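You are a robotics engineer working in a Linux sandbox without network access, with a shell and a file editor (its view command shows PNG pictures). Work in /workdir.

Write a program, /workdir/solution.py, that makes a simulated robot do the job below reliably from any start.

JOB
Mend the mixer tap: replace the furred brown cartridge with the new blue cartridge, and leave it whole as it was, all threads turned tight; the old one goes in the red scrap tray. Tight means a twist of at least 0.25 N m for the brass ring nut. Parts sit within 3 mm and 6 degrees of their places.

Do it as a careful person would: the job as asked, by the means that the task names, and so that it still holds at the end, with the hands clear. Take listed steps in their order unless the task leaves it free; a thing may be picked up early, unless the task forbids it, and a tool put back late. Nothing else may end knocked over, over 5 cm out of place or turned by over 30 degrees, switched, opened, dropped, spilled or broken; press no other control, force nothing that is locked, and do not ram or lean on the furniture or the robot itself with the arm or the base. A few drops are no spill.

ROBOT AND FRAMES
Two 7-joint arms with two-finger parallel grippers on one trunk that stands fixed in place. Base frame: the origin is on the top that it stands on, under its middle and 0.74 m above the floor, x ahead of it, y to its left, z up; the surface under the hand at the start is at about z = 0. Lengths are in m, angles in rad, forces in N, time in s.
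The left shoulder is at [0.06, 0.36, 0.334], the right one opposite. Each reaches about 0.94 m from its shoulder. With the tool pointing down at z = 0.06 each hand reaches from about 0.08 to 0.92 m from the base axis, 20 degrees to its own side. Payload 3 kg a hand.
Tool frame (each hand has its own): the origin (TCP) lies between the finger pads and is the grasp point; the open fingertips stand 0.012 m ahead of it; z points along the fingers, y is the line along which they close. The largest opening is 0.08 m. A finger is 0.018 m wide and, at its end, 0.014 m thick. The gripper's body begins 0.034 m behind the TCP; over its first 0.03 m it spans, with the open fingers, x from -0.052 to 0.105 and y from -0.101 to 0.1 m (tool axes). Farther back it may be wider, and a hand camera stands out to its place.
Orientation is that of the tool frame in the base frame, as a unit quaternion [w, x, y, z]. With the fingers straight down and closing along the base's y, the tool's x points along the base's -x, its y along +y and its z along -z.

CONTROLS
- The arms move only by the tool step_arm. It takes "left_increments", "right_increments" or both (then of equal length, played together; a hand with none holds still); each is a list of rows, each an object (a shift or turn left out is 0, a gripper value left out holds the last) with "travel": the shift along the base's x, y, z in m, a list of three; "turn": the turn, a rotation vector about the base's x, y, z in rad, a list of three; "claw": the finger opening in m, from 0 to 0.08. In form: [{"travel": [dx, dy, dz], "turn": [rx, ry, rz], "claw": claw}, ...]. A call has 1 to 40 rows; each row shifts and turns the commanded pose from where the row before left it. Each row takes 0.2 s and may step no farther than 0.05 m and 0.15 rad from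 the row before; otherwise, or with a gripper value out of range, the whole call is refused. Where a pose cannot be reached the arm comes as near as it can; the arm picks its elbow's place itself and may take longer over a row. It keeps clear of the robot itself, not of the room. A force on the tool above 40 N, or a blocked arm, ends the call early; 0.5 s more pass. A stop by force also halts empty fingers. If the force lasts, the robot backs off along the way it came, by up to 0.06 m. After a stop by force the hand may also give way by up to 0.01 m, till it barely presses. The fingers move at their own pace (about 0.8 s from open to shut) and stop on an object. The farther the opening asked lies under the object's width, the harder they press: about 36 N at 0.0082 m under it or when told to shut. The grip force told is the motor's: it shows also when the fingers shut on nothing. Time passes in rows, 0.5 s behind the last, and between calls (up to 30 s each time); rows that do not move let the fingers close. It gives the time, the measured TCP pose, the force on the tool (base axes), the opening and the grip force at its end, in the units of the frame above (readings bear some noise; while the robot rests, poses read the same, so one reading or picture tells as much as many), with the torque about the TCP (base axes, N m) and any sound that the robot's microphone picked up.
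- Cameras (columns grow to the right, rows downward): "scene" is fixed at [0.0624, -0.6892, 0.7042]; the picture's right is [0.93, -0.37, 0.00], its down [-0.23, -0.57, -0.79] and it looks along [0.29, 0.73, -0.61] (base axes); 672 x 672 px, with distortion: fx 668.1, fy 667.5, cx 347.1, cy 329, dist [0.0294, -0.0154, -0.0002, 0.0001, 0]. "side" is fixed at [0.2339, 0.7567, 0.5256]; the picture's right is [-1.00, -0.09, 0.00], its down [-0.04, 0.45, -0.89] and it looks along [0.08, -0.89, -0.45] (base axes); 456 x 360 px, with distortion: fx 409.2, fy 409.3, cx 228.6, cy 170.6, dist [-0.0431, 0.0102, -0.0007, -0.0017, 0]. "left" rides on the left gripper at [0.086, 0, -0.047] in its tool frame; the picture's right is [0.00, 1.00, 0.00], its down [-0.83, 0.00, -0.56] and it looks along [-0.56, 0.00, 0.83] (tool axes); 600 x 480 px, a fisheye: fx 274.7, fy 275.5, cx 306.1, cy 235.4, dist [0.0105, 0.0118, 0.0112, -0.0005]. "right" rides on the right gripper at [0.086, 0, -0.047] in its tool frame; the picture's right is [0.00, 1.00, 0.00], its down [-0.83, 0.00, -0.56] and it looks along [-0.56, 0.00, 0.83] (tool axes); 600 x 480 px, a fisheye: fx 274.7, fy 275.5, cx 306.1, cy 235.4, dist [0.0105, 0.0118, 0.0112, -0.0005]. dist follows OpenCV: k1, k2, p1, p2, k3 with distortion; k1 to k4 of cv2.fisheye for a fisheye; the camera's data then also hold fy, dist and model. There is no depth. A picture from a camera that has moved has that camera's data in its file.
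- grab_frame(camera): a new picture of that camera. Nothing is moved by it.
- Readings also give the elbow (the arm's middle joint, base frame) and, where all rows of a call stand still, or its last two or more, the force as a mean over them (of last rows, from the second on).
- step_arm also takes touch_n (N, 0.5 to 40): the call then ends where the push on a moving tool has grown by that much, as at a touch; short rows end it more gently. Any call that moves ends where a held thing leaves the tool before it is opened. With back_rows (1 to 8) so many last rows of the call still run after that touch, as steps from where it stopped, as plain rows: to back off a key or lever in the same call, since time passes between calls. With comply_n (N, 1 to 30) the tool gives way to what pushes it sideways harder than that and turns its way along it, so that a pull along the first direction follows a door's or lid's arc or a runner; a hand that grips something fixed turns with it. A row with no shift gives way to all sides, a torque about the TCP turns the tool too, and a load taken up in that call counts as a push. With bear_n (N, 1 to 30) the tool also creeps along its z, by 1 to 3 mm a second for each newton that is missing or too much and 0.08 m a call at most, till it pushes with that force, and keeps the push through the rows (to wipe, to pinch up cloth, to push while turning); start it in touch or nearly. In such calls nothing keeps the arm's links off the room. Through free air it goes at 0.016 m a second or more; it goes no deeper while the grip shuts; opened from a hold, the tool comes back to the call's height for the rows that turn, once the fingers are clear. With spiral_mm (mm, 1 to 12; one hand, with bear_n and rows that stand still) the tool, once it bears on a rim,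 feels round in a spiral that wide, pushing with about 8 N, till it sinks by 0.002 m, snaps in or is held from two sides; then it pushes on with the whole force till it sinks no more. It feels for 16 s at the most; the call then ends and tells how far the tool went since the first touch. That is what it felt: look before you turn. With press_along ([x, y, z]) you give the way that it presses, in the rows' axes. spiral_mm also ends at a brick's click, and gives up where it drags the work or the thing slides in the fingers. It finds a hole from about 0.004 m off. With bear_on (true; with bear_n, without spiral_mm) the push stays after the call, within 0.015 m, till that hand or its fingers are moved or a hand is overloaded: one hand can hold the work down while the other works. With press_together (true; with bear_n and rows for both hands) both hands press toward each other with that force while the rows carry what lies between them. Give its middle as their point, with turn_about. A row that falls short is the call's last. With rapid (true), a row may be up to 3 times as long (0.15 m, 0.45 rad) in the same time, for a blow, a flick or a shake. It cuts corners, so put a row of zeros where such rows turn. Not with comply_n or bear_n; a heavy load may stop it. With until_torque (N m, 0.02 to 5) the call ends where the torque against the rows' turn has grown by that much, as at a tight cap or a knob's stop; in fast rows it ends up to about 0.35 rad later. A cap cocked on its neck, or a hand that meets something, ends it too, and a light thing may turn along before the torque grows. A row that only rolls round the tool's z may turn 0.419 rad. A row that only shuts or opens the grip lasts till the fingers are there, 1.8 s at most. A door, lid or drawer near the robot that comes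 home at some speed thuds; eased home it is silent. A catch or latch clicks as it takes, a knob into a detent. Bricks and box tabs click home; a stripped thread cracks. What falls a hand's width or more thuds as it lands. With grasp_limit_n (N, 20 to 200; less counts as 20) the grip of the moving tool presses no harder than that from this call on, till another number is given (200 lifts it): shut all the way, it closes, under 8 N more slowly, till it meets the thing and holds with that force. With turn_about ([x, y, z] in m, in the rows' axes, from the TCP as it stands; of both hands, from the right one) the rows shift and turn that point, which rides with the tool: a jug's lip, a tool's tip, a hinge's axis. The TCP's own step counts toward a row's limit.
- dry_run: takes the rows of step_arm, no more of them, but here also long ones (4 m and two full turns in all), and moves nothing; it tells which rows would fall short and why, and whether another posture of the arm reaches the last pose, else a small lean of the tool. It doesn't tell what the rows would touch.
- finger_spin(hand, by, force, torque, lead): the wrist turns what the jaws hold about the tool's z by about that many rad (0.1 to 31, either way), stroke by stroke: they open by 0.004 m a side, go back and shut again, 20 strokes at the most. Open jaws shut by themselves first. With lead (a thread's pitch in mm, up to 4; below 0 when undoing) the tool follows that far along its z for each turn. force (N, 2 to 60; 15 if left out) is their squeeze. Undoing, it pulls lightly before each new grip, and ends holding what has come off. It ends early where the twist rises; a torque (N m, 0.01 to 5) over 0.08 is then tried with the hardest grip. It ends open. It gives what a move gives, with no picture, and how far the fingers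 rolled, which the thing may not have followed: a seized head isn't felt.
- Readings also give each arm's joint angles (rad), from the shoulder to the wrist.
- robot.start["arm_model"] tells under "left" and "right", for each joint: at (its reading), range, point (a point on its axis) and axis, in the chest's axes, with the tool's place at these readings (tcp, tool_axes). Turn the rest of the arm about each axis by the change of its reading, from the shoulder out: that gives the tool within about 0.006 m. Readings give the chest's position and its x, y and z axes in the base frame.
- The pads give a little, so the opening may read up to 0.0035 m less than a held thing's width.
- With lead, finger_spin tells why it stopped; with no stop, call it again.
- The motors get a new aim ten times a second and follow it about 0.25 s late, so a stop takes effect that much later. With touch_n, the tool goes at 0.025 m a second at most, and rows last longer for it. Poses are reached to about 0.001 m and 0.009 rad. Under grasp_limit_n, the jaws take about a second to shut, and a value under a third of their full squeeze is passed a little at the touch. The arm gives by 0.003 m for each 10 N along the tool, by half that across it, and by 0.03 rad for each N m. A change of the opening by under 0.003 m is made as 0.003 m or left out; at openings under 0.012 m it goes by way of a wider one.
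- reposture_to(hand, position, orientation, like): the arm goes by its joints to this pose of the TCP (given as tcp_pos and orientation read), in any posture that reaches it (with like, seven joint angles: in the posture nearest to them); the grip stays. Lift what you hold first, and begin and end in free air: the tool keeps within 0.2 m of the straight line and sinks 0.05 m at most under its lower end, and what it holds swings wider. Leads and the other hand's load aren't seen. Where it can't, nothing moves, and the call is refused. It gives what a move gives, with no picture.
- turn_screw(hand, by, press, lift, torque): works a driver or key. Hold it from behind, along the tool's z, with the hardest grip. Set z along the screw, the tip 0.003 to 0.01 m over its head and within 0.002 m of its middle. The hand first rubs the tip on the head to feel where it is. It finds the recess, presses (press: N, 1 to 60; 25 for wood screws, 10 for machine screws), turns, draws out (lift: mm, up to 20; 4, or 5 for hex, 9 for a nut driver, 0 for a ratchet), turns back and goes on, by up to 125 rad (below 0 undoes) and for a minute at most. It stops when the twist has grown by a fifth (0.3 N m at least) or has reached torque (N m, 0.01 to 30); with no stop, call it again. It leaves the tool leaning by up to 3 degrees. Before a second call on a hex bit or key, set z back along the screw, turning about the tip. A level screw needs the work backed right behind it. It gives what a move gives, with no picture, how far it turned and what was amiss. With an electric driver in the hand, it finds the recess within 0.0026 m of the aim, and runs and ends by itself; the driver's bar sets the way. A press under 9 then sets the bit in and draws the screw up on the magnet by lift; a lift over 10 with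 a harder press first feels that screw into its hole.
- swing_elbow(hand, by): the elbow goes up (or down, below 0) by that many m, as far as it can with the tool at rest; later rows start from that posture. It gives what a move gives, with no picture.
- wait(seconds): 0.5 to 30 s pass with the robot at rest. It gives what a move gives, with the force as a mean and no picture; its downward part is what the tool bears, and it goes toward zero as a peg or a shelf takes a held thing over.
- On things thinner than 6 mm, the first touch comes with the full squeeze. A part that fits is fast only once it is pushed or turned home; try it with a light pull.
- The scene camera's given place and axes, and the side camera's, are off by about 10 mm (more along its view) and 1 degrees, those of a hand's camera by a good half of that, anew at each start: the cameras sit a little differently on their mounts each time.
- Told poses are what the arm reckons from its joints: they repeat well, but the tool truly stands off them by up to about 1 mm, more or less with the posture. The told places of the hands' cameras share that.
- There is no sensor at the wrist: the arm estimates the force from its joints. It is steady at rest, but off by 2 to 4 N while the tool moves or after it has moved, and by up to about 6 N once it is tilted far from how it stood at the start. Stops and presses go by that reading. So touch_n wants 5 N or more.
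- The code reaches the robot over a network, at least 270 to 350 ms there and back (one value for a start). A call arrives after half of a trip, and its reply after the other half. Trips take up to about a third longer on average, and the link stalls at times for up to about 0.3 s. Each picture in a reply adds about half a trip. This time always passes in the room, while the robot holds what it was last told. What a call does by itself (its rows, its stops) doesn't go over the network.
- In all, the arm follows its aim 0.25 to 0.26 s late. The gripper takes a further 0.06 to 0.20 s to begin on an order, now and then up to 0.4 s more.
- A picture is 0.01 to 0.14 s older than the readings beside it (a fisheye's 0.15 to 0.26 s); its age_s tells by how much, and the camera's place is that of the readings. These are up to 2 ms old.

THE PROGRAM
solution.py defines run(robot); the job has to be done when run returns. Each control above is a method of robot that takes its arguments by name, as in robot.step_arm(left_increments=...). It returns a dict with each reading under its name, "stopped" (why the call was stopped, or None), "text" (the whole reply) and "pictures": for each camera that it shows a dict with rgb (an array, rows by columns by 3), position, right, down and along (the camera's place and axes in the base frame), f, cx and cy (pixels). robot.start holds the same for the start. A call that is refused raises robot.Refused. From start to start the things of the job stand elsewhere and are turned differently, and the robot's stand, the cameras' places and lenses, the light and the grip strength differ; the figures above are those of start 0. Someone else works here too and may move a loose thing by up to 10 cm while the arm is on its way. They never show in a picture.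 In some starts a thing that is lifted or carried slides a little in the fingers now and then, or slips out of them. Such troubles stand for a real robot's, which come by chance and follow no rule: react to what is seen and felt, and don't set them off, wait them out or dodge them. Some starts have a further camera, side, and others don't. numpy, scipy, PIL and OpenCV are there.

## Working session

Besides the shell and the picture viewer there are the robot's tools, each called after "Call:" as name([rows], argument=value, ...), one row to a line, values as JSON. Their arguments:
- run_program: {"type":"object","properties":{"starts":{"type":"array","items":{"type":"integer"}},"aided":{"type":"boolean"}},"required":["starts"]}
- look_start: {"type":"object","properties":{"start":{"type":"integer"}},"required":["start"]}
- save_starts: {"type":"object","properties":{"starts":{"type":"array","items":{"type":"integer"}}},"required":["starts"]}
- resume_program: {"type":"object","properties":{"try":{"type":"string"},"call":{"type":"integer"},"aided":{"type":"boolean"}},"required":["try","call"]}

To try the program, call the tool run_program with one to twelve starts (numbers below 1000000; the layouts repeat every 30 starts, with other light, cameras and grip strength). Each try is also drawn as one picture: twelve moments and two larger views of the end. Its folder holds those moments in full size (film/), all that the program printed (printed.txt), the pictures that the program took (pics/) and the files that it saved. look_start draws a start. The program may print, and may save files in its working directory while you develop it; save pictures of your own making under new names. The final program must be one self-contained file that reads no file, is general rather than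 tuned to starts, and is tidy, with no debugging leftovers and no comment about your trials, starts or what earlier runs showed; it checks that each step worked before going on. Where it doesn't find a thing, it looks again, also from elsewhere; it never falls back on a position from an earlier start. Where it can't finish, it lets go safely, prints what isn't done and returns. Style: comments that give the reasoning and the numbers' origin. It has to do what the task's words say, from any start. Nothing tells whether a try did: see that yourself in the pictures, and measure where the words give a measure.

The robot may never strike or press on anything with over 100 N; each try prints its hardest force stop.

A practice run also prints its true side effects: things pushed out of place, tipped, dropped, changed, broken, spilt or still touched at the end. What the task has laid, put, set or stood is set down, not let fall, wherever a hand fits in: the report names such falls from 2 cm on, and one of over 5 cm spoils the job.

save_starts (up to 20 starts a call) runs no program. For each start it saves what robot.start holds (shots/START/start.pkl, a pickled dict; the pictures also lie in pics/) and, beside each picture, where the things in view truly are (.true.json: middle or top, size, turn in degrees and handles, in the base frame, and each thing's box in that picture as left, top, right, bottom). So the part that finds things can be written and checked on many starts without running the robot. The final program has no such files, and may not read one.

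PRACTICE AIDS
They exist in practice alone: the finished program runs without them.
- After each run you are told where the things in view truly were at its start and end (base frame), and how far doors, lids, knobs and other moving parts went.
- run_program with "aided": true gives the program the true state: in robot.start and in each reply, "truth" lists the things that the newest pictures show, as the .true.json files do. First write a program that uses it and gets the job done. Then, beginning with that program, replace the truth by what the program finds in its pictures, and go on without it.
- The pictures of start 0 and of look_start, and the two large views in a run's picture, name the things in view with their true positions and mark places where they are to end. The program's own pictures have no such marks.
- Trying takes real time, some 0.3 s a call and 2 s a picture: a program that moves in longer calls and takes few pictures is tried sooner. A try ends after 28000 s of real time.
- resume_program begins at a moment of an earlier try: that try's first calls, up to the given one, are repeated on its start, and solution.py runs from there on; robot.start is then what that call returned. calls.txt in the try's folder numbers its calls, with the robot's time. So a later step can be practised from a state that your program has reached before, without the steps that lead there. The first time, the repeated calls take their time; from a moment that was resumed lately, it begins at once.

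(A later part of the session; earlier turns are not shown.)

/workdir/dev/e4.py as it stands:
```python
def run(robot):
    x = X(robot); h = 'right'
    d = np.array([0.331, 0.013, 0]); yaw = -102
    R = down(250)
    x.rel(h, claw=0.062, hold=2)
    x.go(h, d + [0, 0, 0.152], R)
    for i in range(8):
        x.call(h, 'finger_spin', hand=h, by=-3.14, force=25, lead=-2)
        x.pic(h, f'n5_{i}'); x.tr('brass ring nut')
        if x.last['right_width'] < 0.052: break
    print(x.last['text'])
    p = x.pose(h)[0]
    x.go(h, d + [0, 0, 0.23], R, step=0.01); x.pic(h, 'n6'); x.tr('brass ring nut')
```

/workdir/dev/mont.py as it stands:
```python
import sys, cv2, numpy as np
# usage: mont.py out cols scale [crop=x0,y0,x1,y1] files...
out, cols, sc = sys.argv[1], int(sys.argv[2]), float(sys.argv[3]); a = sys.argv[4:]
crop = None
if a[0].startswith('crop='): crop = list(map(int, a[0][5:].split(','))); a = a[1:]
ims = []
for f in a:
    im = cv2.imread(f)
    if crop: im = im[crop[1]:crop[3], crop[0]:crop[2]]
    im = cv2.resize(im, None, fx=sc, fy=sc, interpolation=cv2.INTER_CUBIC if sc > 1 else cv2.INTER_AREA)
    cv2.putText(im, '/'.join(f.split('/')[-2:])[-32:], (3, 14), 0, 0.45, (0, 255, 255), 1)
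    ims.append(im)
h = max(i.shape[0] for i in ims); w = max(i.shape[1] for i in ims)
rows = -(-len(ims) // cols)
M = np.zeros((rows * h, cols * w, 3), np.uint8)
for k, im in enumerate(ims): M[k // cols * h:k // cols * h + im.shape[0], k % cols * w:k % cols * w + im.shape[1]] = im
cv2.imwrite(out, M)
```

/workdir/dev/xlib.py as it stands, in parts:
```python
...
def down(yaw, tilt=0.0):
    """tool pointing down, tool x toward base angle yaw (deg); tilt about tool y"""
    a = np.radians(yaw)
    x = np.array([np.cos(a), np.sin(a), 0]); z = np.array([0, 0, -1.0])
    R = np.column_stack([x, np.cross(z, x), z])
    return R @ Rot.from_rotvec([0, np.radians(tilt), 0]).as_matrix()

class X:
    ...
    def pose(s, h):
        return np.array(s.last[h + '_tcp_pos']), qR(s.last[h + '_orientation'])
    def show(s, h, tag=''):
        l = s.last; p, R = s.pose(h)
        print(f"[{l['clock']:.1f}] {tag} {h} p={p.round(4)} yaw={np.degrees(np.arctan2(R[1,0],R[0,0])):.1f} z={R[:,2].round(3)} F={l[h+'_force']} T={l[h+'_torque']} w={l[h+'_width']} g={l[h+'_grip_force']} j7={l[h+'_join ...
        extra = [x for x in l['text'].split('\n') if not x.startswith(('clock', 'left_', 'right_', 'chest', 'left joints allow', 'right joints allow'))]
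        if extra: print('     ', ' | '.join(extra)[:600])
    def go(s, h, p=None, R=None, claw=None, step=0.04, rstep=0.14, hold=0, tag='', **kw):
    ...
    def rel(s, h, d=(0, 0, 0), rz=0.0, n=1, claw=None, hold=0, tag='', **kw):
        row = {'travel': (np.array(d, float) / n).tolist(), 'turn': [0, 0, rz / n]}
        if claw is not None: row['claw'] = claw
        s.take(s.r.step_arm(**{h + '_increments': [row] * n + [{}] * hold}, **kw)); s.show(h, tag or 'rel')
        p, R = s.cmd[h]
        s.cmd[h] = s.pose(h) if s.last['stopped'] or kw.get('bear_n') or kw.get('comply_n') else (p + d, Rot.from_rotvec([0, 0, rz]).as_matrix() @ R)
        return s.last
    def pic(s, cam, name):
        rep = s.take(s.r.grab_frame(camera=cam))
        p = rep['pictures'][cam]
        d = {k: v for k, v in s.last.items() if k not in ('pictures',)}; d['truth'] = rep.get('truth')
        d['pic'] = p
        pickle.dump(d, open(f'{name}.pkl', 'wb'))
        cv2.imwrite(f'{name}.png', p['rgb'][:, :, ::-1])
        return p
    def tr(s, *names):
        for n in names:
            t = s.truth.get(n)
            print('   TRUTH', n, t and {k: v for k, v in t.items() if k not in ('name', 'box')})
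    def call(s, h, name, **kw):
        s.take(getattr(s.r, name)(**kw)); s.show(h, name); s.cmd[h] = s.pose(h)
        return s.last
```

Call:
resume_program(try="runs/009_start3", call=116, aided=true)

```text
start 3: the program ran to its end; ended at 334 s after 33 calls; force stops 4, the hardest at 55 N; side effects: tap nut is still touched; picture: runs/010_start3/film.png
truly, at the start (base frame, m): spare mixer tap middle [0.32, -0.04, 0.069], turned -102.0 degrees; blue cartridge middle [0.346, 0.225, 0.039], turned -90.0 degrees; chrome dome middle [0.331, 0.013, 0.143], turned -102.0 degrees; chrome lever middle [0.323, -0.024, 0.18], turned -102.0 degrees; tap scrap top [0.358, -0.288, 0.004], turned -125.0 degrees; mixer tap leaflet middle [0.589, 0.159, 0.133], turned -100.0 degrees; red scrap tray middle [0.358, -0.288, 0.013], turned -125.0 degrees; white spares tray middle [0.348, 0.225, 0.007], turned -90.0 degrees
truly, at the end (base frame, m): spare mixer tap middle [0.32, -0.04, 0.069], turned -102.0 degrees; blue cartridge middle [0.355, 0.276, 0.02], turned -90.0 degrees; brass ring nut middle [0.331, 0.013, 0.146], turned -78.0 degrees; chrome dome middle [0.52, -0.36, 0.023], turned -102.0 degrees; chrome lever middle [0.492, -0.209, 0.008], turned -101.0 degrees; furred brown cartridge middle [0.329, 0.013, 0.147], turned -101.0 degrees; tap scrap top [0.358, -0.288, 0.004], turned -125.0 degrees; white spares tray middle [0.352, 0.241, 0.007], turned -83.0 degrees; mixer tap leaflet middle [0.589, 0.159, 0.133], turned -100.0 degrees; red scrap tray middle [0.358, -0.288, 0.013], turned -125.0 degrees
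2, 0.031, 0.213], 'size': [0.035, 0.038, 0.07], 'yaw': -100.0, 'tilt': 35, 'foot_top_z': [0.175, 0.252]}
[311.4] go right p=[0.3308 0.0131 0.2604] yaw=167.8 z=[ 0.003  0.008 -1.   ] F=[1.6, -0.2, -1.3] T=[0.06, 0.17, -0.25] w=0.08 g=0.1 j7=0.726 stop=None
      heard: thud | stops so far: 4, the hardest at 55 N
[314.6] go right p=[ 0.4243 -0.4542  0.2606] yaw=-160.0 z=[-0.004  0.001 -1.   ] F=[2.4, -0.2, 0.7] T=[-0.11, 0.52, -0.28] w=0.08 g=0.0 j7=-0.719 stop=None
      stops so far: 4, the hardest at 55 N
[316.9] go right p=[ 0.4244 -0.4539  0.1   ] yaw=-160.0 z=[-0.004 -0.003 -1.   ] F=[1.9, -1.0, -1.4] T=[0.23, 0.05, 0.01] w=0.08 g=0.0 j7=-0.569 stop=None
      stops so far: 4, the hardest at 55 N
[318.5] go right p=[ 0.4245 -0.4538  0.0222] yaw=-160.0 z=[-0.002 -0.002 -1.   ] F=[1.0, -1.7, 0.5] T=[0.16, 0.07, -0.07] w=0.0699 g=0.1 j7=-0.293 stop=None
      stops so far: 4, the hardest at 55 N
[320.4] grip right p=[ 0.4244 -0.4539  0.0223] yaw=-160.0 z=[-0.002 -0.002 -1.   ] F=[1.0, -1.6, 0.5] T=[0.17, 0.05, -0.03] w=0.0496 g=40.1 j7=-0.293 stop=None
      stops so far: 4, the hardest at 55 N
[323.5] go right p=[ 0.4242 -0.4538  0.2399] yaw=-160.0 z=[ 0.    -0.002 -1.   ] F=[2.1, 0.1, -1.6] T=[0.0, 0.37, -0.25] w=0.0496 g=39.9 j7=-0.752 stop=None
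      stops so far: 4, the hardest at 55 N
[328.4] go right p=[0.3303 0.0145 0.24  ] yaw=-60.0 z=[ 0.001  0.002 -1.   ] F=[1.9, -1.6, 1.0] T=[0.16, 0.05, 0.0] w=0.0496 g=40.5 j7=-1.276 stop=None
      stops so far: 4, the hardest at 55 N
[329.6] go right p=[0.3306 0.0141 0.2094] yaw=-60.0 z=[ 0. -0. -1.] F=[1.1, -1.0, 0.7] T=[0.2, 0.19, 0.11] w=0.0496 g=39.8 j7=-1.229 stop=None
      stops so far: 4, the hardest at 55 N
   TRUTH brass ring nut {'centre': [0.333, 0.011, 0.198], 'size': [0.05, 0.05, 0.028], 'yaw': -78.0, 'tilt': 0, 'foot_top_z': [0.184, 0.213]}
[333.4] nut on right p=[0.3291 0.0159 0.1576] yaw=-59.7 z=[-0.001  0.003 -1.   ] F=[-0.3, 2.8, -2.9] T=[0.07, 0.17, 0.08] w=0.0496 g=39.7 j7=-1.077 stop=stopped in row 2 (right hand): the force on the tool changed by as much as was asked; the commanded pose now lies on the row's line, as far along as the tool got
      stops so far: 4, the hardest at 55 N | stopped in row 2 (right hand): the force on the tool changed by as much as was asked; the commanded pose now lies on the row's line, as far along as the tool got
   TRUTH brass ring nut {'centre': [0.331, 0.013, 0.146], 'size': [0.05, 0.05, 0.028], 'yaw': -78.0, 'tilt': 0, 'foot_top_z': [0.132, 0.161]}
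```

```bash
cd /workdir/runs/010_start3; cat printed.txt | cut -c1-200; python3 ../../dev/mont.py /tmp/a.png 4 1.6 crop=150,100,450,460 b0.png b2.png b3.png b4.png b6.png m0.png m1.png m2.png
```

```text
[280.5] go right p=[0.3312 0.0138 0.2607] yaw=-100.1 z=[ 0.     0.003 -1.   ] F=[0.8, 0.4, -0.7] T=[0.0, 0.28, -0.17] w=0.08 g=0.0 j7=-0.956 stop=None
      stops so far: 2, the hardest at 44 N
[283.4] go right p=[0.3314 0.0136 0.2609] yaw=179.7 z=[ 0.004 -0.006 -1.   ] F=[0.9, -1.2, 0.0] T=[0.16, 0.2, -0.06] w=0.08 g=0.1 j7=0.272 stop=None
      stops so far: 2, the hardest at 44 N
[285.8] go left p=[0.4496 0.4993 0.3998] yaw=179.9 z=[ 0.002 -0.004 -1.   ] F=[-0.4, -0.8, 1.3] T=[0.13, 0.02, -0.22] w=0.08 g=0.0 j7=-0.269 stop=None
      stops so far: 2, the hardest at 44 N
[287.8] go right p=[0.3481 0.2249 0.2598] yaw=179.8 z=[-0.002 -0.01  -1.   ] F=[2.5, -1.6, -1.5] T=[0.11, 0.14, -0.15] w=0.08 g=0.1 j7=0.586 stop=None
      stops so far: 2, the hardest at 44 N
[289.6] go right p=[0.3485 0.2251 0.1202] yaw=179.8 z=[-0.002 -0.004 -1.   ] F=[-0.3, -0.6, -1.4] T=[0.06, 0.06, -0.05] w=0.08 g=0.1 j7=0.585 stop=None
      stops so far: 2, the hardest at 44 N
[291.4] go right p=[0.3478 0.2256 0.0459] yaw=179.8 z=[-0.002 -0.004 -1.   ] F=[0.7, -1.4, 1.0] T=[0.28, 0.12, 0.1] w=0.0549 g=0.1 j7=0.597 stop=None
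      stops so far: 2, the hardest at 44 N
[293.7] grip right p=[0.348  0.2254 0.0451] yaw=179.8 z=[-0.002 -0.004 -1.   ] F=[1.1, -2.0, 0.9] T=[0.28, 0.08, -0.03] w=0.0336 g=40.0 j7=0.595 stop=None
      stops so far: 2, the hardest at 44 N
[296.7] go right p=[0.3477 0.2249 0.2409] yaw=179.8 z=[-0.002 -0.004 -1.   ] F=[0.9, -0.4, 0.0] T=[0.1, 0.06, -0.08] w=0.0336 g=39.9 j7=0.707 stop=None
      stops so far: 2, the hardest at 44 N
[299.4] go right p=[0.3305 0.0131 0.241 ] yaw=167.9 z=[-0.002  0.    -1.   ] F=[0.8, -1.2, 0.3] T=[0.1, 0.28, -0.04] w=0.0336 g=40.2 j7=0.714 stop=None
      stops so far: 2, the hardest at 44 N
[300.8] go right p=[0.3335 0.0156 0.2208] yaw=167.7 z=[ 0.002 -0.    -1.   ] F=[2.2, 0.4, 2.9] T=[-0.01, 0.12, 0.14] w=0.034 g=40.3 j7=0.73 stop=stopped in row 3 (right hand): the force on the tool pa
      stops so far: 3, the hardest at 55 N | stopped in row 3 (right hand): the force on the tool passed its limit at 55 N (the readings are from after the stop); the commanded pose is now the measure
   TRUTH blue cartridge {'centre': [0.332, 0.016, 0.217], 'size': [0.035, 0.038, 0.07], 'yaw': -102.0, 'tilt': 3, 'foot_top_z': [0.181, 0.254]}
[302.6] insert right p=[0.3339 0.0161 0.2207] yaw=167.7 z=[ 0.002 -0.    -1.   ] F=[2.3, 0.6, 3.3] T=[-0.14, 0.28, 0.02] w=0.034 g=40.0 j7=0.731 stop=stopped in row 1 (right hand): the force on the to
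      stops so far: 3, the hardest at 55 N | stopped in row 1 (right hand): the force on the tool changed by as much as was asked; the commanded pose now lies on the row's line, as far along as the to
   TRUTH blue cartridge {'centre': [0.332, 0.017, 0.217], 'size': [0.035, 0.038, 0.07], 'yaw': -102.0, 'tilt': 3, 'foot_top_z': [0.181, 0.254]}
[305.1] bear right p=[0.3344 0.0166 0.2204] yaw=167.7 z=[ 0.006 -0.001 -1.   ] F=[1.2, -0.5, 13.6] T=[-0.15, 0.23, -0.07] w=0.034 g=39.9 j7=0.733 stop=None
      stops so far: 3, the hardest at 55 N
   TRUTH blue cartridge {'centre': [0.333, 0.018, 0.217], 'size': [0.035, 0.038, 0.07], 'yaw': -102.0, 'tilt': 3, 'foot_top_z': [0.18, 0.253]}
[308.3] rel right p=[0.334  0.0171 0.2208] yaw=167.8 z=[ 0.004 -0.    -1.   ] F=[2.0, -0.2, 0.3] T=[0.04, 0.27, -0.09] w=0.0549 g=0.0 j7=0.735 stop=None
      stops so far: 3, the hardest at 55 N
[309.6] go right p=[0.3336 0.0195 0.2103] yaw=167.8 z=[ 0.014  0.015 -1.   ] F=[1.5, -0.8, 0.8] T=[0.18, 0.11, 0.03] w=0.0551 g=0.6 j7=0.735 stop=stopped in row 1 (right hand): the force on the tool p
      stops so far: 4, the hardest at 55 N | stopped in row 1 (right hand): the force on the tool passed its limit at 41 N (the readings are from after the stop); the commanded pose is now the measure
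   TRUTH blue cartridge {'centre': [0.332, 0.031, 0.213], 'size': [0.035, 0.038, 0.07], 'yaw': -100.0, 'tilt': 35, 'foot_top_z': [0.175, 0.252]}
[311.4] go right p=[0.3308 0.0131 0.2604] yaw=167.8 z=[ 0.003  0.008 -1.   ] F=[1.6, -0.2, -1.3] T=[0.06, 0.17, -0.25] w=0.08 g=0.1 j7=0.726 stop=None
      heard: thud | stops so far: 4, the hardest at 55 N
[314.6] go right p=[ 0.4243 -0.4542  0.2606] yaw=-160.0 z=[-0.004  0.001 -1.   ] F=[2.4, -0.2, 0.7] T=[-0.11, 0.52, -0.28] w=0.08 g=0.0 j7=-0.719 stop=None
      stops so far: 4, the hardest at 55 N
[316.9] go right p=[ 0.4244 -0.4539  0.1   ] yaw=-160.0 z=[-0.004 -0.003 -1.   ] F=[1.9, -1.0, -1.4] T=[0.23, 0.05, 0.01] w=0.08 g=0.0 j7=-0.569 stop=None
      stops so far: 4, the hardest at 55 N
[318.5] go right p=[ 0.4245 -0.4538  0.0222] yaw=-160.0 z=[-0.002 -0.002 -1.   ] F=[1.0, -1.7, 0.5] T=[0.16, 0.07, -0.07] w=0.0699 g=0.1 j7=-0.293 stop=None
      stops so far: 4, the hardest at 55 N
[320.4] grip right p=[ 0.4244 -0.4539  0.0223] yaw=-160.0 z=[-0.002 -0.002 -1.   ] F=[1.0, -1.6, 0.5] T=[0.17, 0.05, -0.03] w=0.0496 g=40.1 j7=-0.293 stop=None
      stops so far: 4, the hardest at 55 N
[323.5] go right p=[ 0.4242 -0.4538  0.2399] yaw=-160.0 z=[ 0.    -0.002 -1.   ] F=[2.1, 0.1, -1.6] T=[0.0, 0.37, -0.25] w=0.0496 g=39.9 j7=-0.752 stop=None
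      stops so far: 4, the hardest at 55 N
[328.4] go right p=[0.3303 0.0145 0.24  ] yaw=-60.0 z=[ 0.001  0.002 -1.   ] F=[1.9, -1.6, 1.0] T=[0.16, 0.05, 0.0] w=0.0496 g=40.5 j7=-1.276 stop=None
      stops so far: 4, the hardest at 55 N
[329.6] go right p=[0.3306 0.0141 0.2094] yaw=-60.0 z=[ 0. -0. -1.] F=[1.1, -1.0, 0.7] T=[0.2, 0.19, 0.11] w=0.0496 g=39.8 j7=-1.229 stop=None
      stops so far: 4, the hardest at 55 N
   TRUTH brass ring nut {'centre': [0.333, 0.011, 0.198], 'size': [0.05, 0.05, 0.028], 'yaw': -78.0, 'tilt': 0, 'foot_top_z': [0.184, 0.213]}
[333.4] nut on right p=[0.3291 0.0159 0.1576] yaw=-59.7 z=[-0.001  0.003 -1.   ] F=[-0.3, 2.8, -2.9] T=[0.07, 0.17, 0.08] w=0.0496 g=39.7 j7=-1.077 stop=stopped in row 2 (right hand): the force on the
      stops so far: 4, the hardest at 55 N | stopped in row 2 (right hand): the force on the tool changed by as much as was asked; the commanded pose now lies on the row's line, as far along as the to
   TRUTH brass ring nut {'centre': [0.331, 0.013, 0.146], 'size': [0.05, 0.05, 0.028], 'yaw': -78.0, 'tilt': 0, 'foot_top_z': [0.132, 0.161]}
```

View /tmp/a.png

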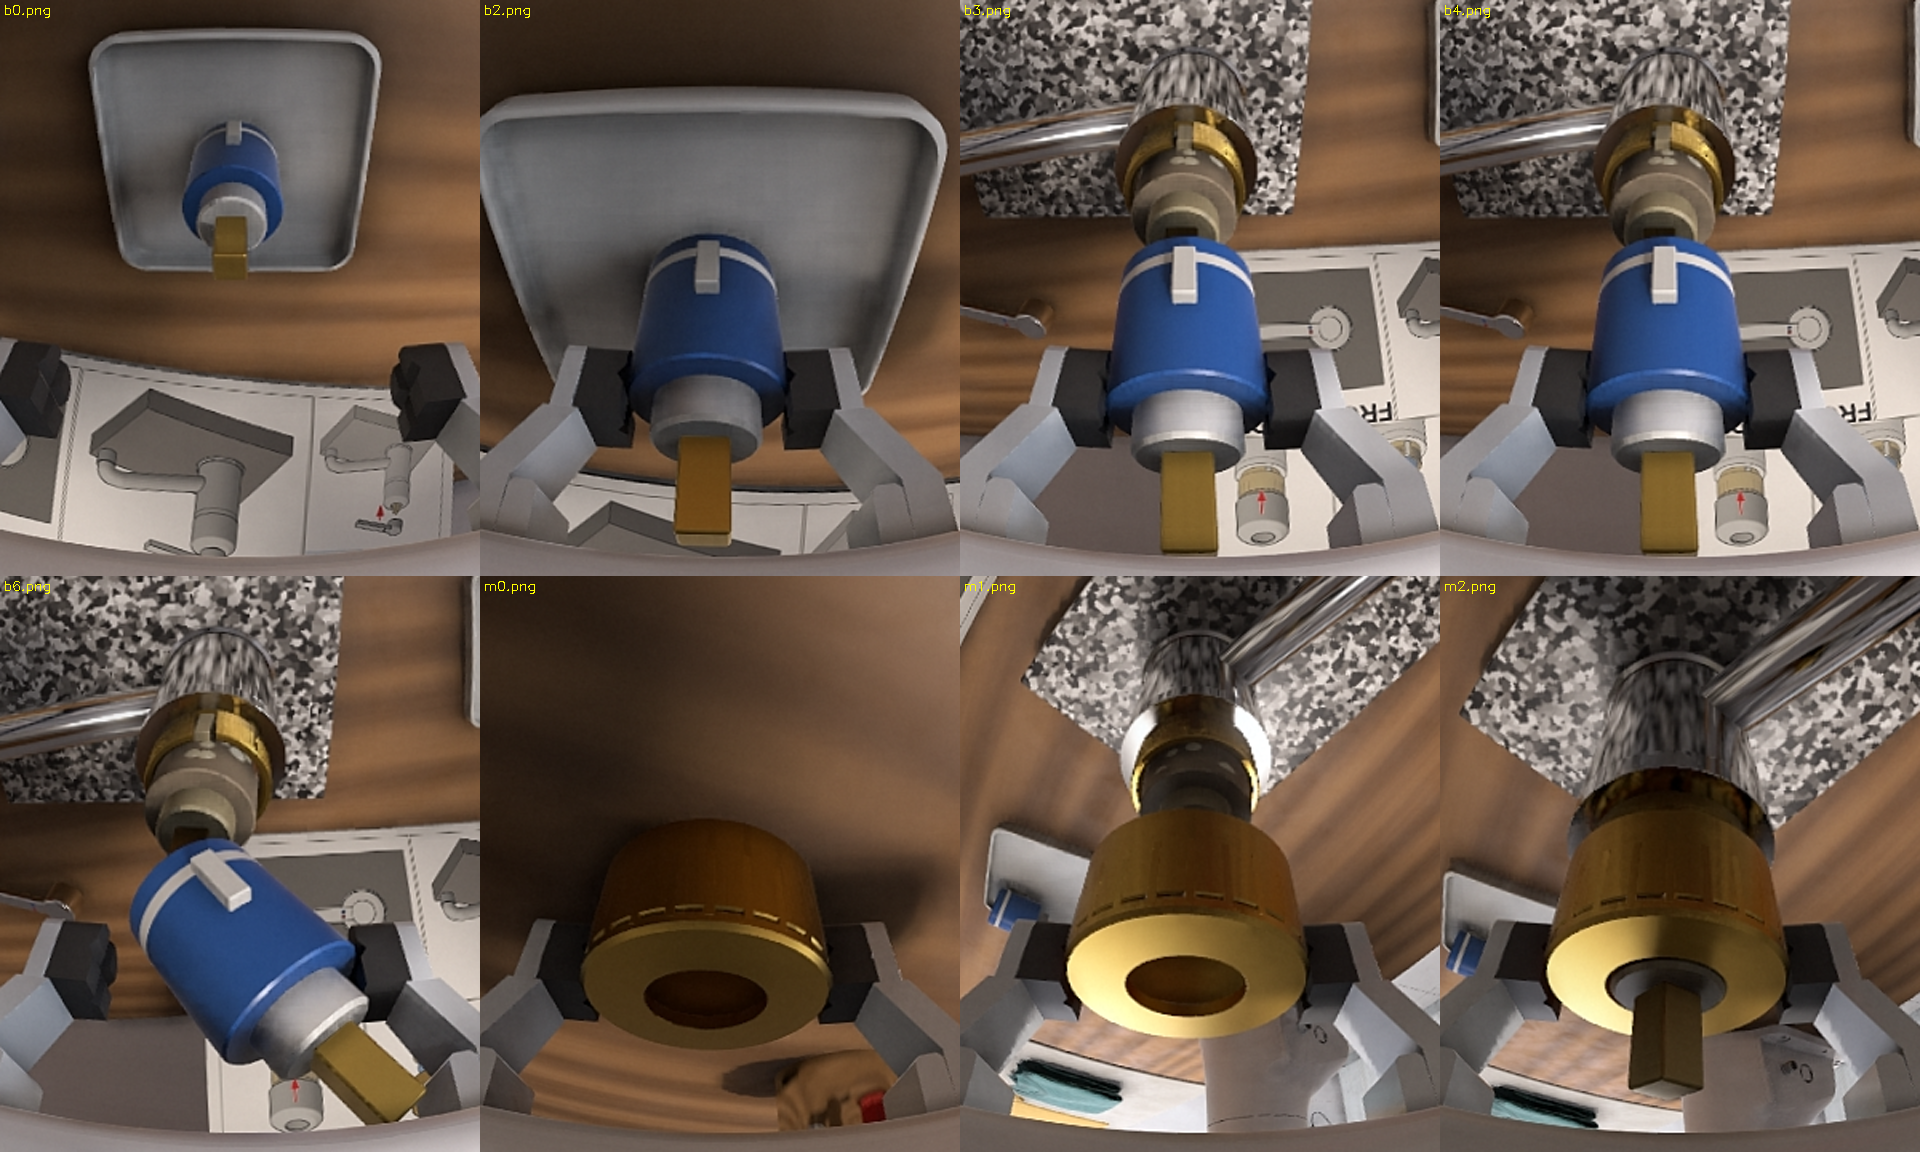

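```bash
cd /workdir/dev && python3 - <<'EOF'
s=open('xlib.py').read()
s=s.replace(""" stop={l['stopped']}")""",""" ")""")
s=s.replace("' | '.join(extra)[:600]","' | '.join(extra)[:300].replace('the commanded pose now lies on the row', '')")
open('xlib.py','w').write(s)
EOF
cat > e7.py <<'EOF'
def run(robot):
    x = X(robot); h = 'right'
    show = x.show
    x.show = lambda h, tag='': show(h, tag) if tag not in ('go', 'rel') or x.last['stopped'] or 'heard' in x.last['text'] else None
    d = np.array(x.truth['chrome dome']['centre']) * [1, 1, 0]; yaw = x.truth['chrome dome']['yaw']
    B = np.array(x.truth['blue cartridge']['centre']) * [1, 1, 0] + [0.002, 0, 0]
    T = np.array(x.truth['tap scrap']['top']) * [1, 1, 0]
    x.go('left', [0.45, 0.52, 0.4], down(180))
    def Z(z): return np.array([0, 0, z])
    def pick(P, z, R, w, name):
        x.go(h, P + Z(0.25), R, claw=w); x.go(h, P + Z(z + 0.05), R); x.pic(h, name + '_a'); x.go(h, P + Z(z), R, step=0.015)
        x.rel(h, claw=0.0, hold=2, tag='grip ' + name); x.pic(h, name + '_b')
        x.go(h, P + Z(z + 0.04), R, step=0.01); x.go(h, P + Z(0.25), R, step=0.025)
    def put(P, z, R, w, name):
        x.go(h, P + Z(0.25), R, step=0.025); x.go(h, P + Z(z + 0.012), R, step=0.025)
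        x.go(h, P + Z(z - 0.01), R, touch_n=6, tag='put ' + name); x.rel(h, claw=w, hold=2)
        x.go(h, P + Z(z + 0.05), R); x.pic(h, name + '_c'); x.go(h, P + Z(0.25), R)
    PL, PD, PN = np.array([0.52, -0.16, 0]), np.array([0.54, -0.36, 0]), np.array([0.52, -0.46, 0])
    RL = down(yaw)
    pick(d, 0.184, RL, 0.055, 'lever'); put(PL, 0.016, RL, 0.055, 'lever')
    R = down(200)
    pick(d, 0.151, R, 0.08, 'dome'); put(PD, 0.031, R, 0.08, 'dome')
    R = down(170)
    x.go(h, d + Z(0.25), R); x.go(h, d + Z(0.151), R, claw=0.065)
    x.call(h, 'finger_spin', hand=h, by=-30, force=25, lead=-1.5)
    x.rel(h, [0, 0, 0.08], n=8, claw=0.0, tag='lift')
    j7 = x.last['right_joint angles'][6]
    R0 = x.pose(h)[1]; y0 = np.degrees(np.arctan2(R0[1, 0], R0[0, 0]))
    if j7 < -1.8: x.go(h, d + Z(0.25), down(y0 - 110))
    R = down(200)
    put(PN, 0.022, R, 0.07, 'nut')
    RC = down(yaw - 90)
    pick(d, 0.153, RC, 0.055, 'old'); put(T, 0.045, RC, 0.055, 'old')
    pick(B, 0.045, down(180), 0.055, 'blue')
    x.go(h, d + Z(0.25), RC, step=0.025); x.go(h, d + Z(0.186), RC, step=0.02); x.pic(h, 'b3'); x.tr('blue cartridge')
    x.go(h, d + Z(0.148), RC, touch_n=8, tag='insert'); x.pic(h, 'b4'); x.tr('blue cartridge')
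    x.rel(h, hold=5, bear_n=15, tag='bear'); x.pic(h, 'b5'); x.tr('blue cartridge')
    x.rel(h, claw=0.055, hold=2, tag='open')
    x.go(h, d + Z(0.2), RC); x.pic(h, 'b6'); x.tr('blue cartridge', 'brass ring nut'); x.go(h, d + Z(0.25), RC)
    pick(PN, 0.022, R, 0.07, 'nut2')
    R = down(330)
    x.go(h, d + Z(0.25), R, step=0.025); x.go(h, d + Z(0.21), R, step=0.02); x.pic(h, 'm1'); x.tr('brass ring nut')
    x.go(h, d + Z(0.15), R, touch_n=6, tag='nut on'); x.pic(h, 'm2'); x.tr('brass ring nut')
    for i in range(3):
        x.call(h, 'finger_spin', hand=h, by=12, force=25, lead=1.5, torque=0.5); x.pic(h, 'm3'); x.tr('brass ring nut', 'spare mixer tap')
        if x.last['stopped']: break
    x.rel(h, [0, 0, 0.09], n=4, claw=0.08)
    j7 = x.last['right_joint angles'][6]
    R0 = x.pose(h)[1]; y0 = np.degrees(np.arctan2(R0[1, 0], R0[0, 0]))
    if j7 < -1.8: x.go(h, d + Z(0.25), down(y0 - 110))
    R = down(200)
    x.go(h, d + Z(0.25), R)
    pick(PD, 0.031, R, 0.08, 'dome2')
    x.go(h, d + Z(0.25), R, step=0.025); x.go(h, d + Z(0.22), R, step=0.02); x.pic(h, 'e1'); x.tr('chrome dome')
    x.go(h, d + Z(0.146), R, touch_n=6, tag='dome on'); x.pic(h, 'e2'); x.tr('chrome dome')
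    for f in (8, 15, 25):
        x.rel(h, hold=5, bear_n=f, tag='bear'); x.pic(h, 'e3'); x.tr('chrome dome')
    x.rel(h, claw=0.08, hold=2, tag='open')
    x.go(h, d + Z(0.25), R); x.pic(h, 'e4'); x.tr('chrome dome', 'chrome lever')
    # the parked lever leans 11 degrees toward its arm
    u = np.array([np.cos(np.radians(yaw)), np.sin(np.radians(yaw)), 0])
    RT = down(yaw, -11); print(RT[:, 0])
    if RT[2, 0] > 0: RT = down(yaw, 11)
    pick(PL + 0.0035 * u, 0.019, RT, 0.055, 'lever2')
    x.go(h, d + Z(0.25), RL, step=0.025); x.go(h, d + Z(0.21), RL, step=0.02); x.pic(h, 'f1'); x.tr('chrome lever')
    x.go(h, d + Z(0.178), RL, touch_n=6, tag='lever on'); x.pic(h, 'f2'); x.tr('chrome lever')
    for f in (8, 15, 25):
        x.rel(h, hold=5, bear_n=f, tag='bear'); x.pic(h, 'f3'); x.tr('chrome lever')
    x.rel(h, claw=0.06, hold=2, tag='open')
    x.go(h, d + Z(0.3), RL); x.pic(h, 'f4'); x.tr('chrome lever')
EOF
cat xlib.py e7.py > ../solution.py
```

```text
(no output)
```

Call:
run_program(starts=[3], aided=true)

```text
start 3: the program crashed; ended at 136 s after 38 calls; force stops 2, the hardest at 40 N; side effects: none; picture: runs/011_start3/film.png
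truly, at the start (base frame, m): spare mixer tap middle [0.32, -0.04, 0.069], turned -102.0 degrees; blue cartridge middle [0.346, 0.225, 0.039], turned -90.0 degrees; chrome dome middle [0.331, 0.013, 0.143], turned -102.0 degrees; chrome lever middle [0.323, -0.024, 0.18], turned -102.0 degrees; tap scrap top [0.358, -0.288, 0.004], turned -125.0 degrees; mixer tap leaflet middle [0.589, 0.159, 0.133], turned -100.0 degrees; red scrap tray middle [0.358, -0.288, 0.013], turned -125.0 degrees; white spares tray middle [0.348, 0.225, 0.007], turned -90.0 degrees
truly, at the end (base frame, m): spare mixer tap middle [0.325, -0.045, 0.069], turned -104.0 degrees; blue cartridge middle [0.346, 0.225, 0.039], turned -90.0 degrees; brass ring nut middle [0.338, 0.008, 0.146], turned -156.0 degrees; chrome dome middle [0.541, -0.359, 0.023], turned -102.0 degrees; chrome lever middle [0.495, -0.195, 0.013], turned -92.0 degrees; furred brown cartridge middle [0.337, 0.009, 0.147], turned -102.0 degrees; tap scrap top [0.358, -0.288, 0.004], turned -125.0 degrees; red scrap tray middle [0.358, -0.288, 0.013], turned -125.0 degrees; mixer tap leaflet middle [0.589, 0.159, 0.133], turned -100.0 degrees; white spares tray middle [0.348, 0.225, 0.007], turned -90.0 degrees
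504] yaw=-160.0 z=[ 0.002  0.002 -1.   ] F=[2.8, -1.3, 2.0] T=[0.12, 0.22, 0.24] w=0.056 g=40.2 j7=0.642 
[38.4] go right p=[0.3307 0.013  0.1906] yaw=-160.0 z=[ 0.002  0.002 -1.   ] F=[0.0, 0.9, 0.3] T=[-0.22, -0.02, -0.3] w=0.056 g=40.1 j7=0.574 
      heard: pop
[48.7] put dome right p=[ 0.5399 -0.3598  0.0307] yaw=-160.0 z=[ 0.002  0.002 -1.   ] F=[0.8, -1.2, 0.5] T=[0.13, 0.14, -0.09] w=0.056 g=40.4 j7=-0.393 
      stopped in row 1 (right hand): the force on the tool changed by as much as was asked; 's line, as far along as the tool got
[128.3] finger_spin right p=[0.3308 0.0126 0.1541] yaw=101.0 z=[ 0.005  0.003 -1.   ] F=[1.4, -0.2, -0.4] T=[0.01, 0.11, -0.13] w=0.0747 g=0.1 j7=-3.643 
      fingers rolled: -17.628 | strokes: 6
[130.1] lift right p=[0.3307 0.0122 0.1632] yaw=101.0 z=[ 0.001  0.002 -1.   ] F=[2.6, 6.4, -1.9] T=[-0.08, 0.1, 0.02] w=0.0494 g=39.3 j7=-3.629 
      stops so far: 1, the hardest at 40 N | stopped in row 4 (right hand): the force on the tool passed its limit at 40 N (the readings are from after the stop); the commanded pose is now the measured one
[131.9] go right p=[0.33   0.0115 0.1689] yaw=82.9 z=[ 0.001  0.001 -1.   ] F=[1.0, 3.1, -3.0] T=[-0.05, 0.17, -0.17] w=0.0492 g=38.3 j7=-3.304 
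      stops so far: 2, the hardest at 40 N | stopped in row 4 (right hand): the force on the tool passed its limit at 40 N (the readings are from after the stop); the commanded pose is now the measured one
[133.5] go right p=[ 0.3553 -0.0503  0.1789] yaw=98.0 z=[ 0.004 -0.001 -1.   ] F=[0.6, -1.1, 0.7] T=[0.07, 0.08, -0.13] w=0.0 g=29.0 j7=-3.482 
      stops so far: 2, the hardest at 40 N | stopped in row 3 (right hand): the held thing left the tool; the commanded pose is now the measured one
Traceback (most recent call last):
  File "solution.py", line 101, in run
    put(PN, 0.022, R, 0.07, 'nut')
    ~~~^^^^^^^^^^^^^^^^^^^^^^^^^^^
  File "solution.py", line 85, in put
    x.go(h, P + Z(0.25), R, step=0.025); x.go(h, P + Z(z + 0.012), R, step=0.025)
                                         ~~~~^^^^^^^^^^^^^^^^^^^^^^^^^^^^^^^^^^^^
  File "solution.py", line 47, in go
    if 'out of reach' in s.last['text']: raise RuntimeError('reach')
                                         ^^^^^^^^^^^^^^^^^^^^^^^^^^^
RuntimeError: reach
```

```bash
cd /workdir/runs/011_start3; cat printed.txt | sed -e "s/'size': \[[^]]*\], //" -e 's/stopped in row/stop/' | cut -c1-260
```

```text
[11.1] grip lever right p=[0.3307 0.0137 0.1841] yaw=-102.1 z=[ 0.     0.003 -1.   ] F=[1.7, 0.2, 1.5] T=[-0.2, 0.11, 0.13] w=0.0315 g=39.6 j7=-0.424 
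      heard: pop
[20.1] go right p=[ 0.5203 -0.1592  0.0866] yaw=-102.1 z=[ 0.003 -0.    -1.   ] F=[-0.5, -2.2, -1.3] T=[0.18, 0.04, -0.01] w=0.0 g=29.2 j7=-0.895 
      heard: thud | stop 7 (right hand): the held thing left the tool; the commanded pose is now the measured one
[22.9] put lever right p=[ 0.5206 -0.1596  0.0443] yaw=-102.1 z=[ 0.003 -0.    -1.   ] F=[1.5, -0.5, 1.3] T=[0.19, 0.16, -0.05] w=0.0 g=29.5 j7=-0.876 
      stop 2 (right hand): the force on the tool changed by as much as was asked; 's line, as far along as the tool got
[36.1] grip dome right p=[0.3301 0.0124 0.1504] yaw=-160.0 z=[ 0.002  0.002 -1.   ] F=[2.8, -1.3, 2.0] T=[0.12, 0.22, 0.24] w=0.056 g=40.2 j7=0.642 
[38.4] go right p=[0.3307 0.013  0.1906] yaw=-160.0 z=[ 0.002  0.002 -1.   ] F=[0.0, 0.9, 0.3] T=[-0.22, -0.02, -0.3] w=0.056 g=40.1 j7=0.574 
      heard: pop
[48.7] put dome right p=[ 0.5399 -0.3598  0.0307] yaw=-160.0 z=[ 0.002  0.002 -1.   ] F=[0.8, -1.2, 0.5] T=[0.13, 0.14, -0.09] w=0.056 g=40.4 j7=-0.393 
      stop 1 (right hand): the force on the tool changed by as much as was asked; 's line, as far along as the tool got
[128.3] finger_spin right p=[0.3308 0.0126 0.1541] yaw=101.0 z=[ 0.005  0.003 -1.   ] F=[1.4, -0.2, -0.4] T=[0.01, 0.11, -0.13] w=0.0747 g=0.1 j7=-3.643 
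      fingers rolled: -17.628 | strokes: 6
[130.1] lift right p=[0.3307 0.0122 0.1632] yaw=101.0 z=[ 0.001  0.002 -1.   ] F=[2.6, 6.4, -1.9] T=[-0.08, 0.1, 0.02] w=0.0494 g=39.3 j7=-3.629 
      stops so far: 1, the hardest at 40 N | stop 4 (right hand): the force on the tool passed its limit at 40 N (the readings are from after the stop); the commanded pose is now the measured one
[131.9] go right p=[0.33   0.0115 0.1689] yaw=82.9 z=[ 0.001  0.001 -1.   ] F=[1.0, 3.1, -3.0] T=[-0.05, 0.17, -0.17] w=0.0492 g=38.3 j7=-3.304 
      stops so far: 2, the hardest at 40 N | stop 4 (right hand): the force on the tool passed its limit at 40 N (the readings are from after the stop); the commanded pose is now the measured one
[133.5] go right p=[ 0.3553 -0.0503  0.1789] yaw=98.0 z=[ 0.004 -0.001 -1.   ] F=[0.6, -1.1, 0.7] T=[0.07, 0.08, -0.13] w=0.0 g=29.0 j7=-3.482 
      stops so far: 2, the hardest at 40 N | stop 3 (right hand): the held thing left the tool; the commanded pose is now the measured one
Traceback (most recent call last):
  File "solution.py", line 101, in run
    put(PN, 0.022, R, 0.07, 'nut')
    ~~~^^^^^^^^^^^^^^^^^^^^^^^^^^^
  File "solution.py", line 85, in put
    x.go(h, P + Z(0.25), R, step=0.025); x.go(h, P + Z(z + 0.012), R, step=0.025)
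                                         ~~~~^^^^^^^^^^^^^^^^^^^^^^^^^^^^^^^^^^^^
  File "solution.py", line 47, in go
    if 'out of reach' in s.last['text']: raise RuntimeError('reach')
                                         ^^^^^^^^^^^^^^^^^^^^^^^^^^^
RuntimeError: reach
```

```bash
cd /workdir/dev && python3 - <<'EOF'
s=open('e7.py').read()
s=s.replace("""    x.call(h, 'finger_spin', hand=h, by=-30, force=25, lead=-1.5)
""","""    for i in range(3):
        x.call(h, 'finger_spin', hand=h, by=-30, force=25, lead=-1.5)
        if x.last['stopped']: break
""")
s=s.replace("by=12,","by=30,")
open('e7.py','w').write(s)
s=open('xlib.py').read()
s=s.replace("""        if 'out of reach' in s.last['text']: raise RuntimeError('reach')""","""        if 'out of reach' in s.last['text']: raise RuntimeError('reach')
        if 'left the tool' in s.last['text']: s.pic(h, 'drop'); s.tr(*s.truth); raise RuntimeError('drop')""")
open('xlib.py','w').write(s)
EOF
cat xlib.py e7.py > ../solution.py
```

```text
(no output)
```

Call:
run_program(starts=[1], aided=true)

```text
start 1: the program ran to its end; ended at 437 s after 141 calls; force stops 0; side effects: none; picture: runs/012_start1/film.png
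truly, at the start (base frame, m): spare mixer tap middle [0.379, -0.044, 0.069], turned -81.0 degrees; blue cartridge middle [0.346, 0.225, 0.039], turned -90.0 degrees; chrome dome middle [0.37, 0.01, 0.143], turned -81.0 degrees; chrome lever middle [0.376, -0.027, 0.18], turned -81.0 degrees; tap scrap top [0.389, -0.286, 0.004], turned -84.0 degrees; mixer tap leaflet middle [0.622, 0.225, 0.133], turned -88.0 degrees; red scrap tray middle [0.389, -0.286, 0.013], turned -84.0 degrees
truly, at the end (base frame, m): spare mixer tap middle [0.378, -0.044, 0.069], turned -80.0 degrees; blue cartridge middle [0.366, 0.01, 0.147], turned -80.0 degrees; chrome dome middle [0.368, 0.01, 0.143], turned -81.0 degrees; chrome lever middle [0.374, -0.027, 0.18], turned -82.0 degrees; furred brown cartridge middle [0.388, -0.286, 0.039], turned -81.0 degrees; tap scrap top [0.389, -0.286, 0.004], turned -84.0 degrees; white spares tray middle [0.348, 0.225, 0.007], turned -90.0 degrees; mixer tap leaflet middle [0.622, 0.225, 0.133], turned -88.0 degrees; red scrap tray middle [0.389, -0.286, 0.013], turned -84.0 degrees
e dome {'centre': [0.368, 0.01, 0.143], 'size': [0.056, 0.056, 0.046], 'yaw': -81.0, 'tilt': 0, 'foot_top_z': [0.12, 0.166]}
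[401.3] open right p=[0.3697 0.0099 0.1508] yaw=-159.8 z=[ 0.006  0.001 -1.   ] F=[-0.8, -1.3, -0.4] T=[0.25, -0.02, 0.24] w=0.08 g=0.1 j7=0.609 
   TRUTH chrome dome {'centre': [0.368, 0.01, 0.143], 'size': [0.056, 0.056, 0.046], 'yaw': -81.0, 'tilt': 0, 'foot_top_z': [0.12, 0.166]}
   TRUTH chrome lever {'centre': [0.527, -0.199, 0.008], 'size': [0.108, 0.032, 0.024], 'yaw': -81.0, 'tilt': 11, 'foot_top_z': [-0.014, 0.03]}
[ 0.15356032 -0.96954172 -0.190809  ]
[412.3] grip lever2 right p=[ 0.5218 -0.1624  0.0135] yaw=-81.0 z=[-0.028  0.179 -0.984] F=[-3.2, -1.0, 10.4] T=[-0.02, 0.18, -0.06] w=0.0316 g=36.8 j7=-1.714 
   TRUTH chrome lever {'centre': [0.376, -0.028, 0.203], 'size': [0.108, 0.032, 0.024], 'yaw': -82.0, 'tilt': 0, 'foot_top_z': [0.191, 0.215]}
[423.6] lever on right p=[0.3706 0.011  0.1916] yaw=-81.2 z=[-0.001 -0.004 -1.   ] F=[-2.4, 0.2, -0.8] T=[-0.06, 0.07, 0.05] w=0.0316 g=36.7 j7=-0.831 
      stopped in row 1 (right hand): the force on the tool changed by as much as was asked; 's line, as far along as the tool got
   TRUTH chrome lever {'centre': [0.376, -0.027, 0.193], 'size': [0.108, 0.032, 0.024], 'yaw': -82.0, 'tilt': 0, 'foot_top_z': [0.181, 0.206]}
[426.2] bear right p=[0.3699 0.0112 0.1909] yaw=-81.2 z=[-0.003 -0.003 -1.   ] F=[-7.6, -0.3, 6.6] T=[-0.12, 0.13, 0.1] w=0.0316 g=37.4 j7=-0.833 
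   TRUTH chrome lever {'centre': [0.375, -0.027, 0.192], 'size': [0.108, 0.032, 0.024], 'yaw': -82.0, 'tilt': 0, 'foot_top_z': [0.18, 0.205]}
[429.1] bear right p=[0.3694 0.0113 0.1901] yaw=-81.1 z=[-0.003 -0.003 -1.   ] F=[-9.4, -2.2, 13.5] T=[-0.16, 0.19, 0.11] w=0.0316 g=37.2 j7=-0.833 
   TRUTH chrome lever {'centre': [0.374, -0.027, 0.192], 'size': [0.108, 0.032, 0.024], 'yaw': -82.0, 'tilt': 0, 'foot_top_z': [0.179, 0.204]}
[431.7] bear right p=[0.3688 0.0111 0.1784] yaw=-81.2 z=[ 0.    -0.006 -1.   ] F=[-13.7, -5.9, 22.5] T=[-0.11, -0.02, 0.01] w=0.0316 g=36.6 j7=-0.812 
      heard: snap
   TRUTH chrome lever {'centre': [0.374, -0.027, 0.18], 'size': [0.108, 0.032, 0.024], 'yaw': -82.0, 'tilt': 0, 'foot_top_z': [0.168, 0.193]}
[434.6] open right p=[0.3687 0.011  0.1783] yaw=-81.2 z=[ 0.    -0.003 -1.   ] F=[-1.0, 0.5, -1.2] T=[-0.03, -0.13, 0.0] w=0.0606 g=0.0 j7=-0.81 
   TRUTH chrome lever {'centre': [0.374, -0.027, 0.18], 'size': [0.108, 0.032, 0.024], 'yaw': -82.0, 'tilt': 0, 'foot_top_z': [0.168, 0.193]}
```

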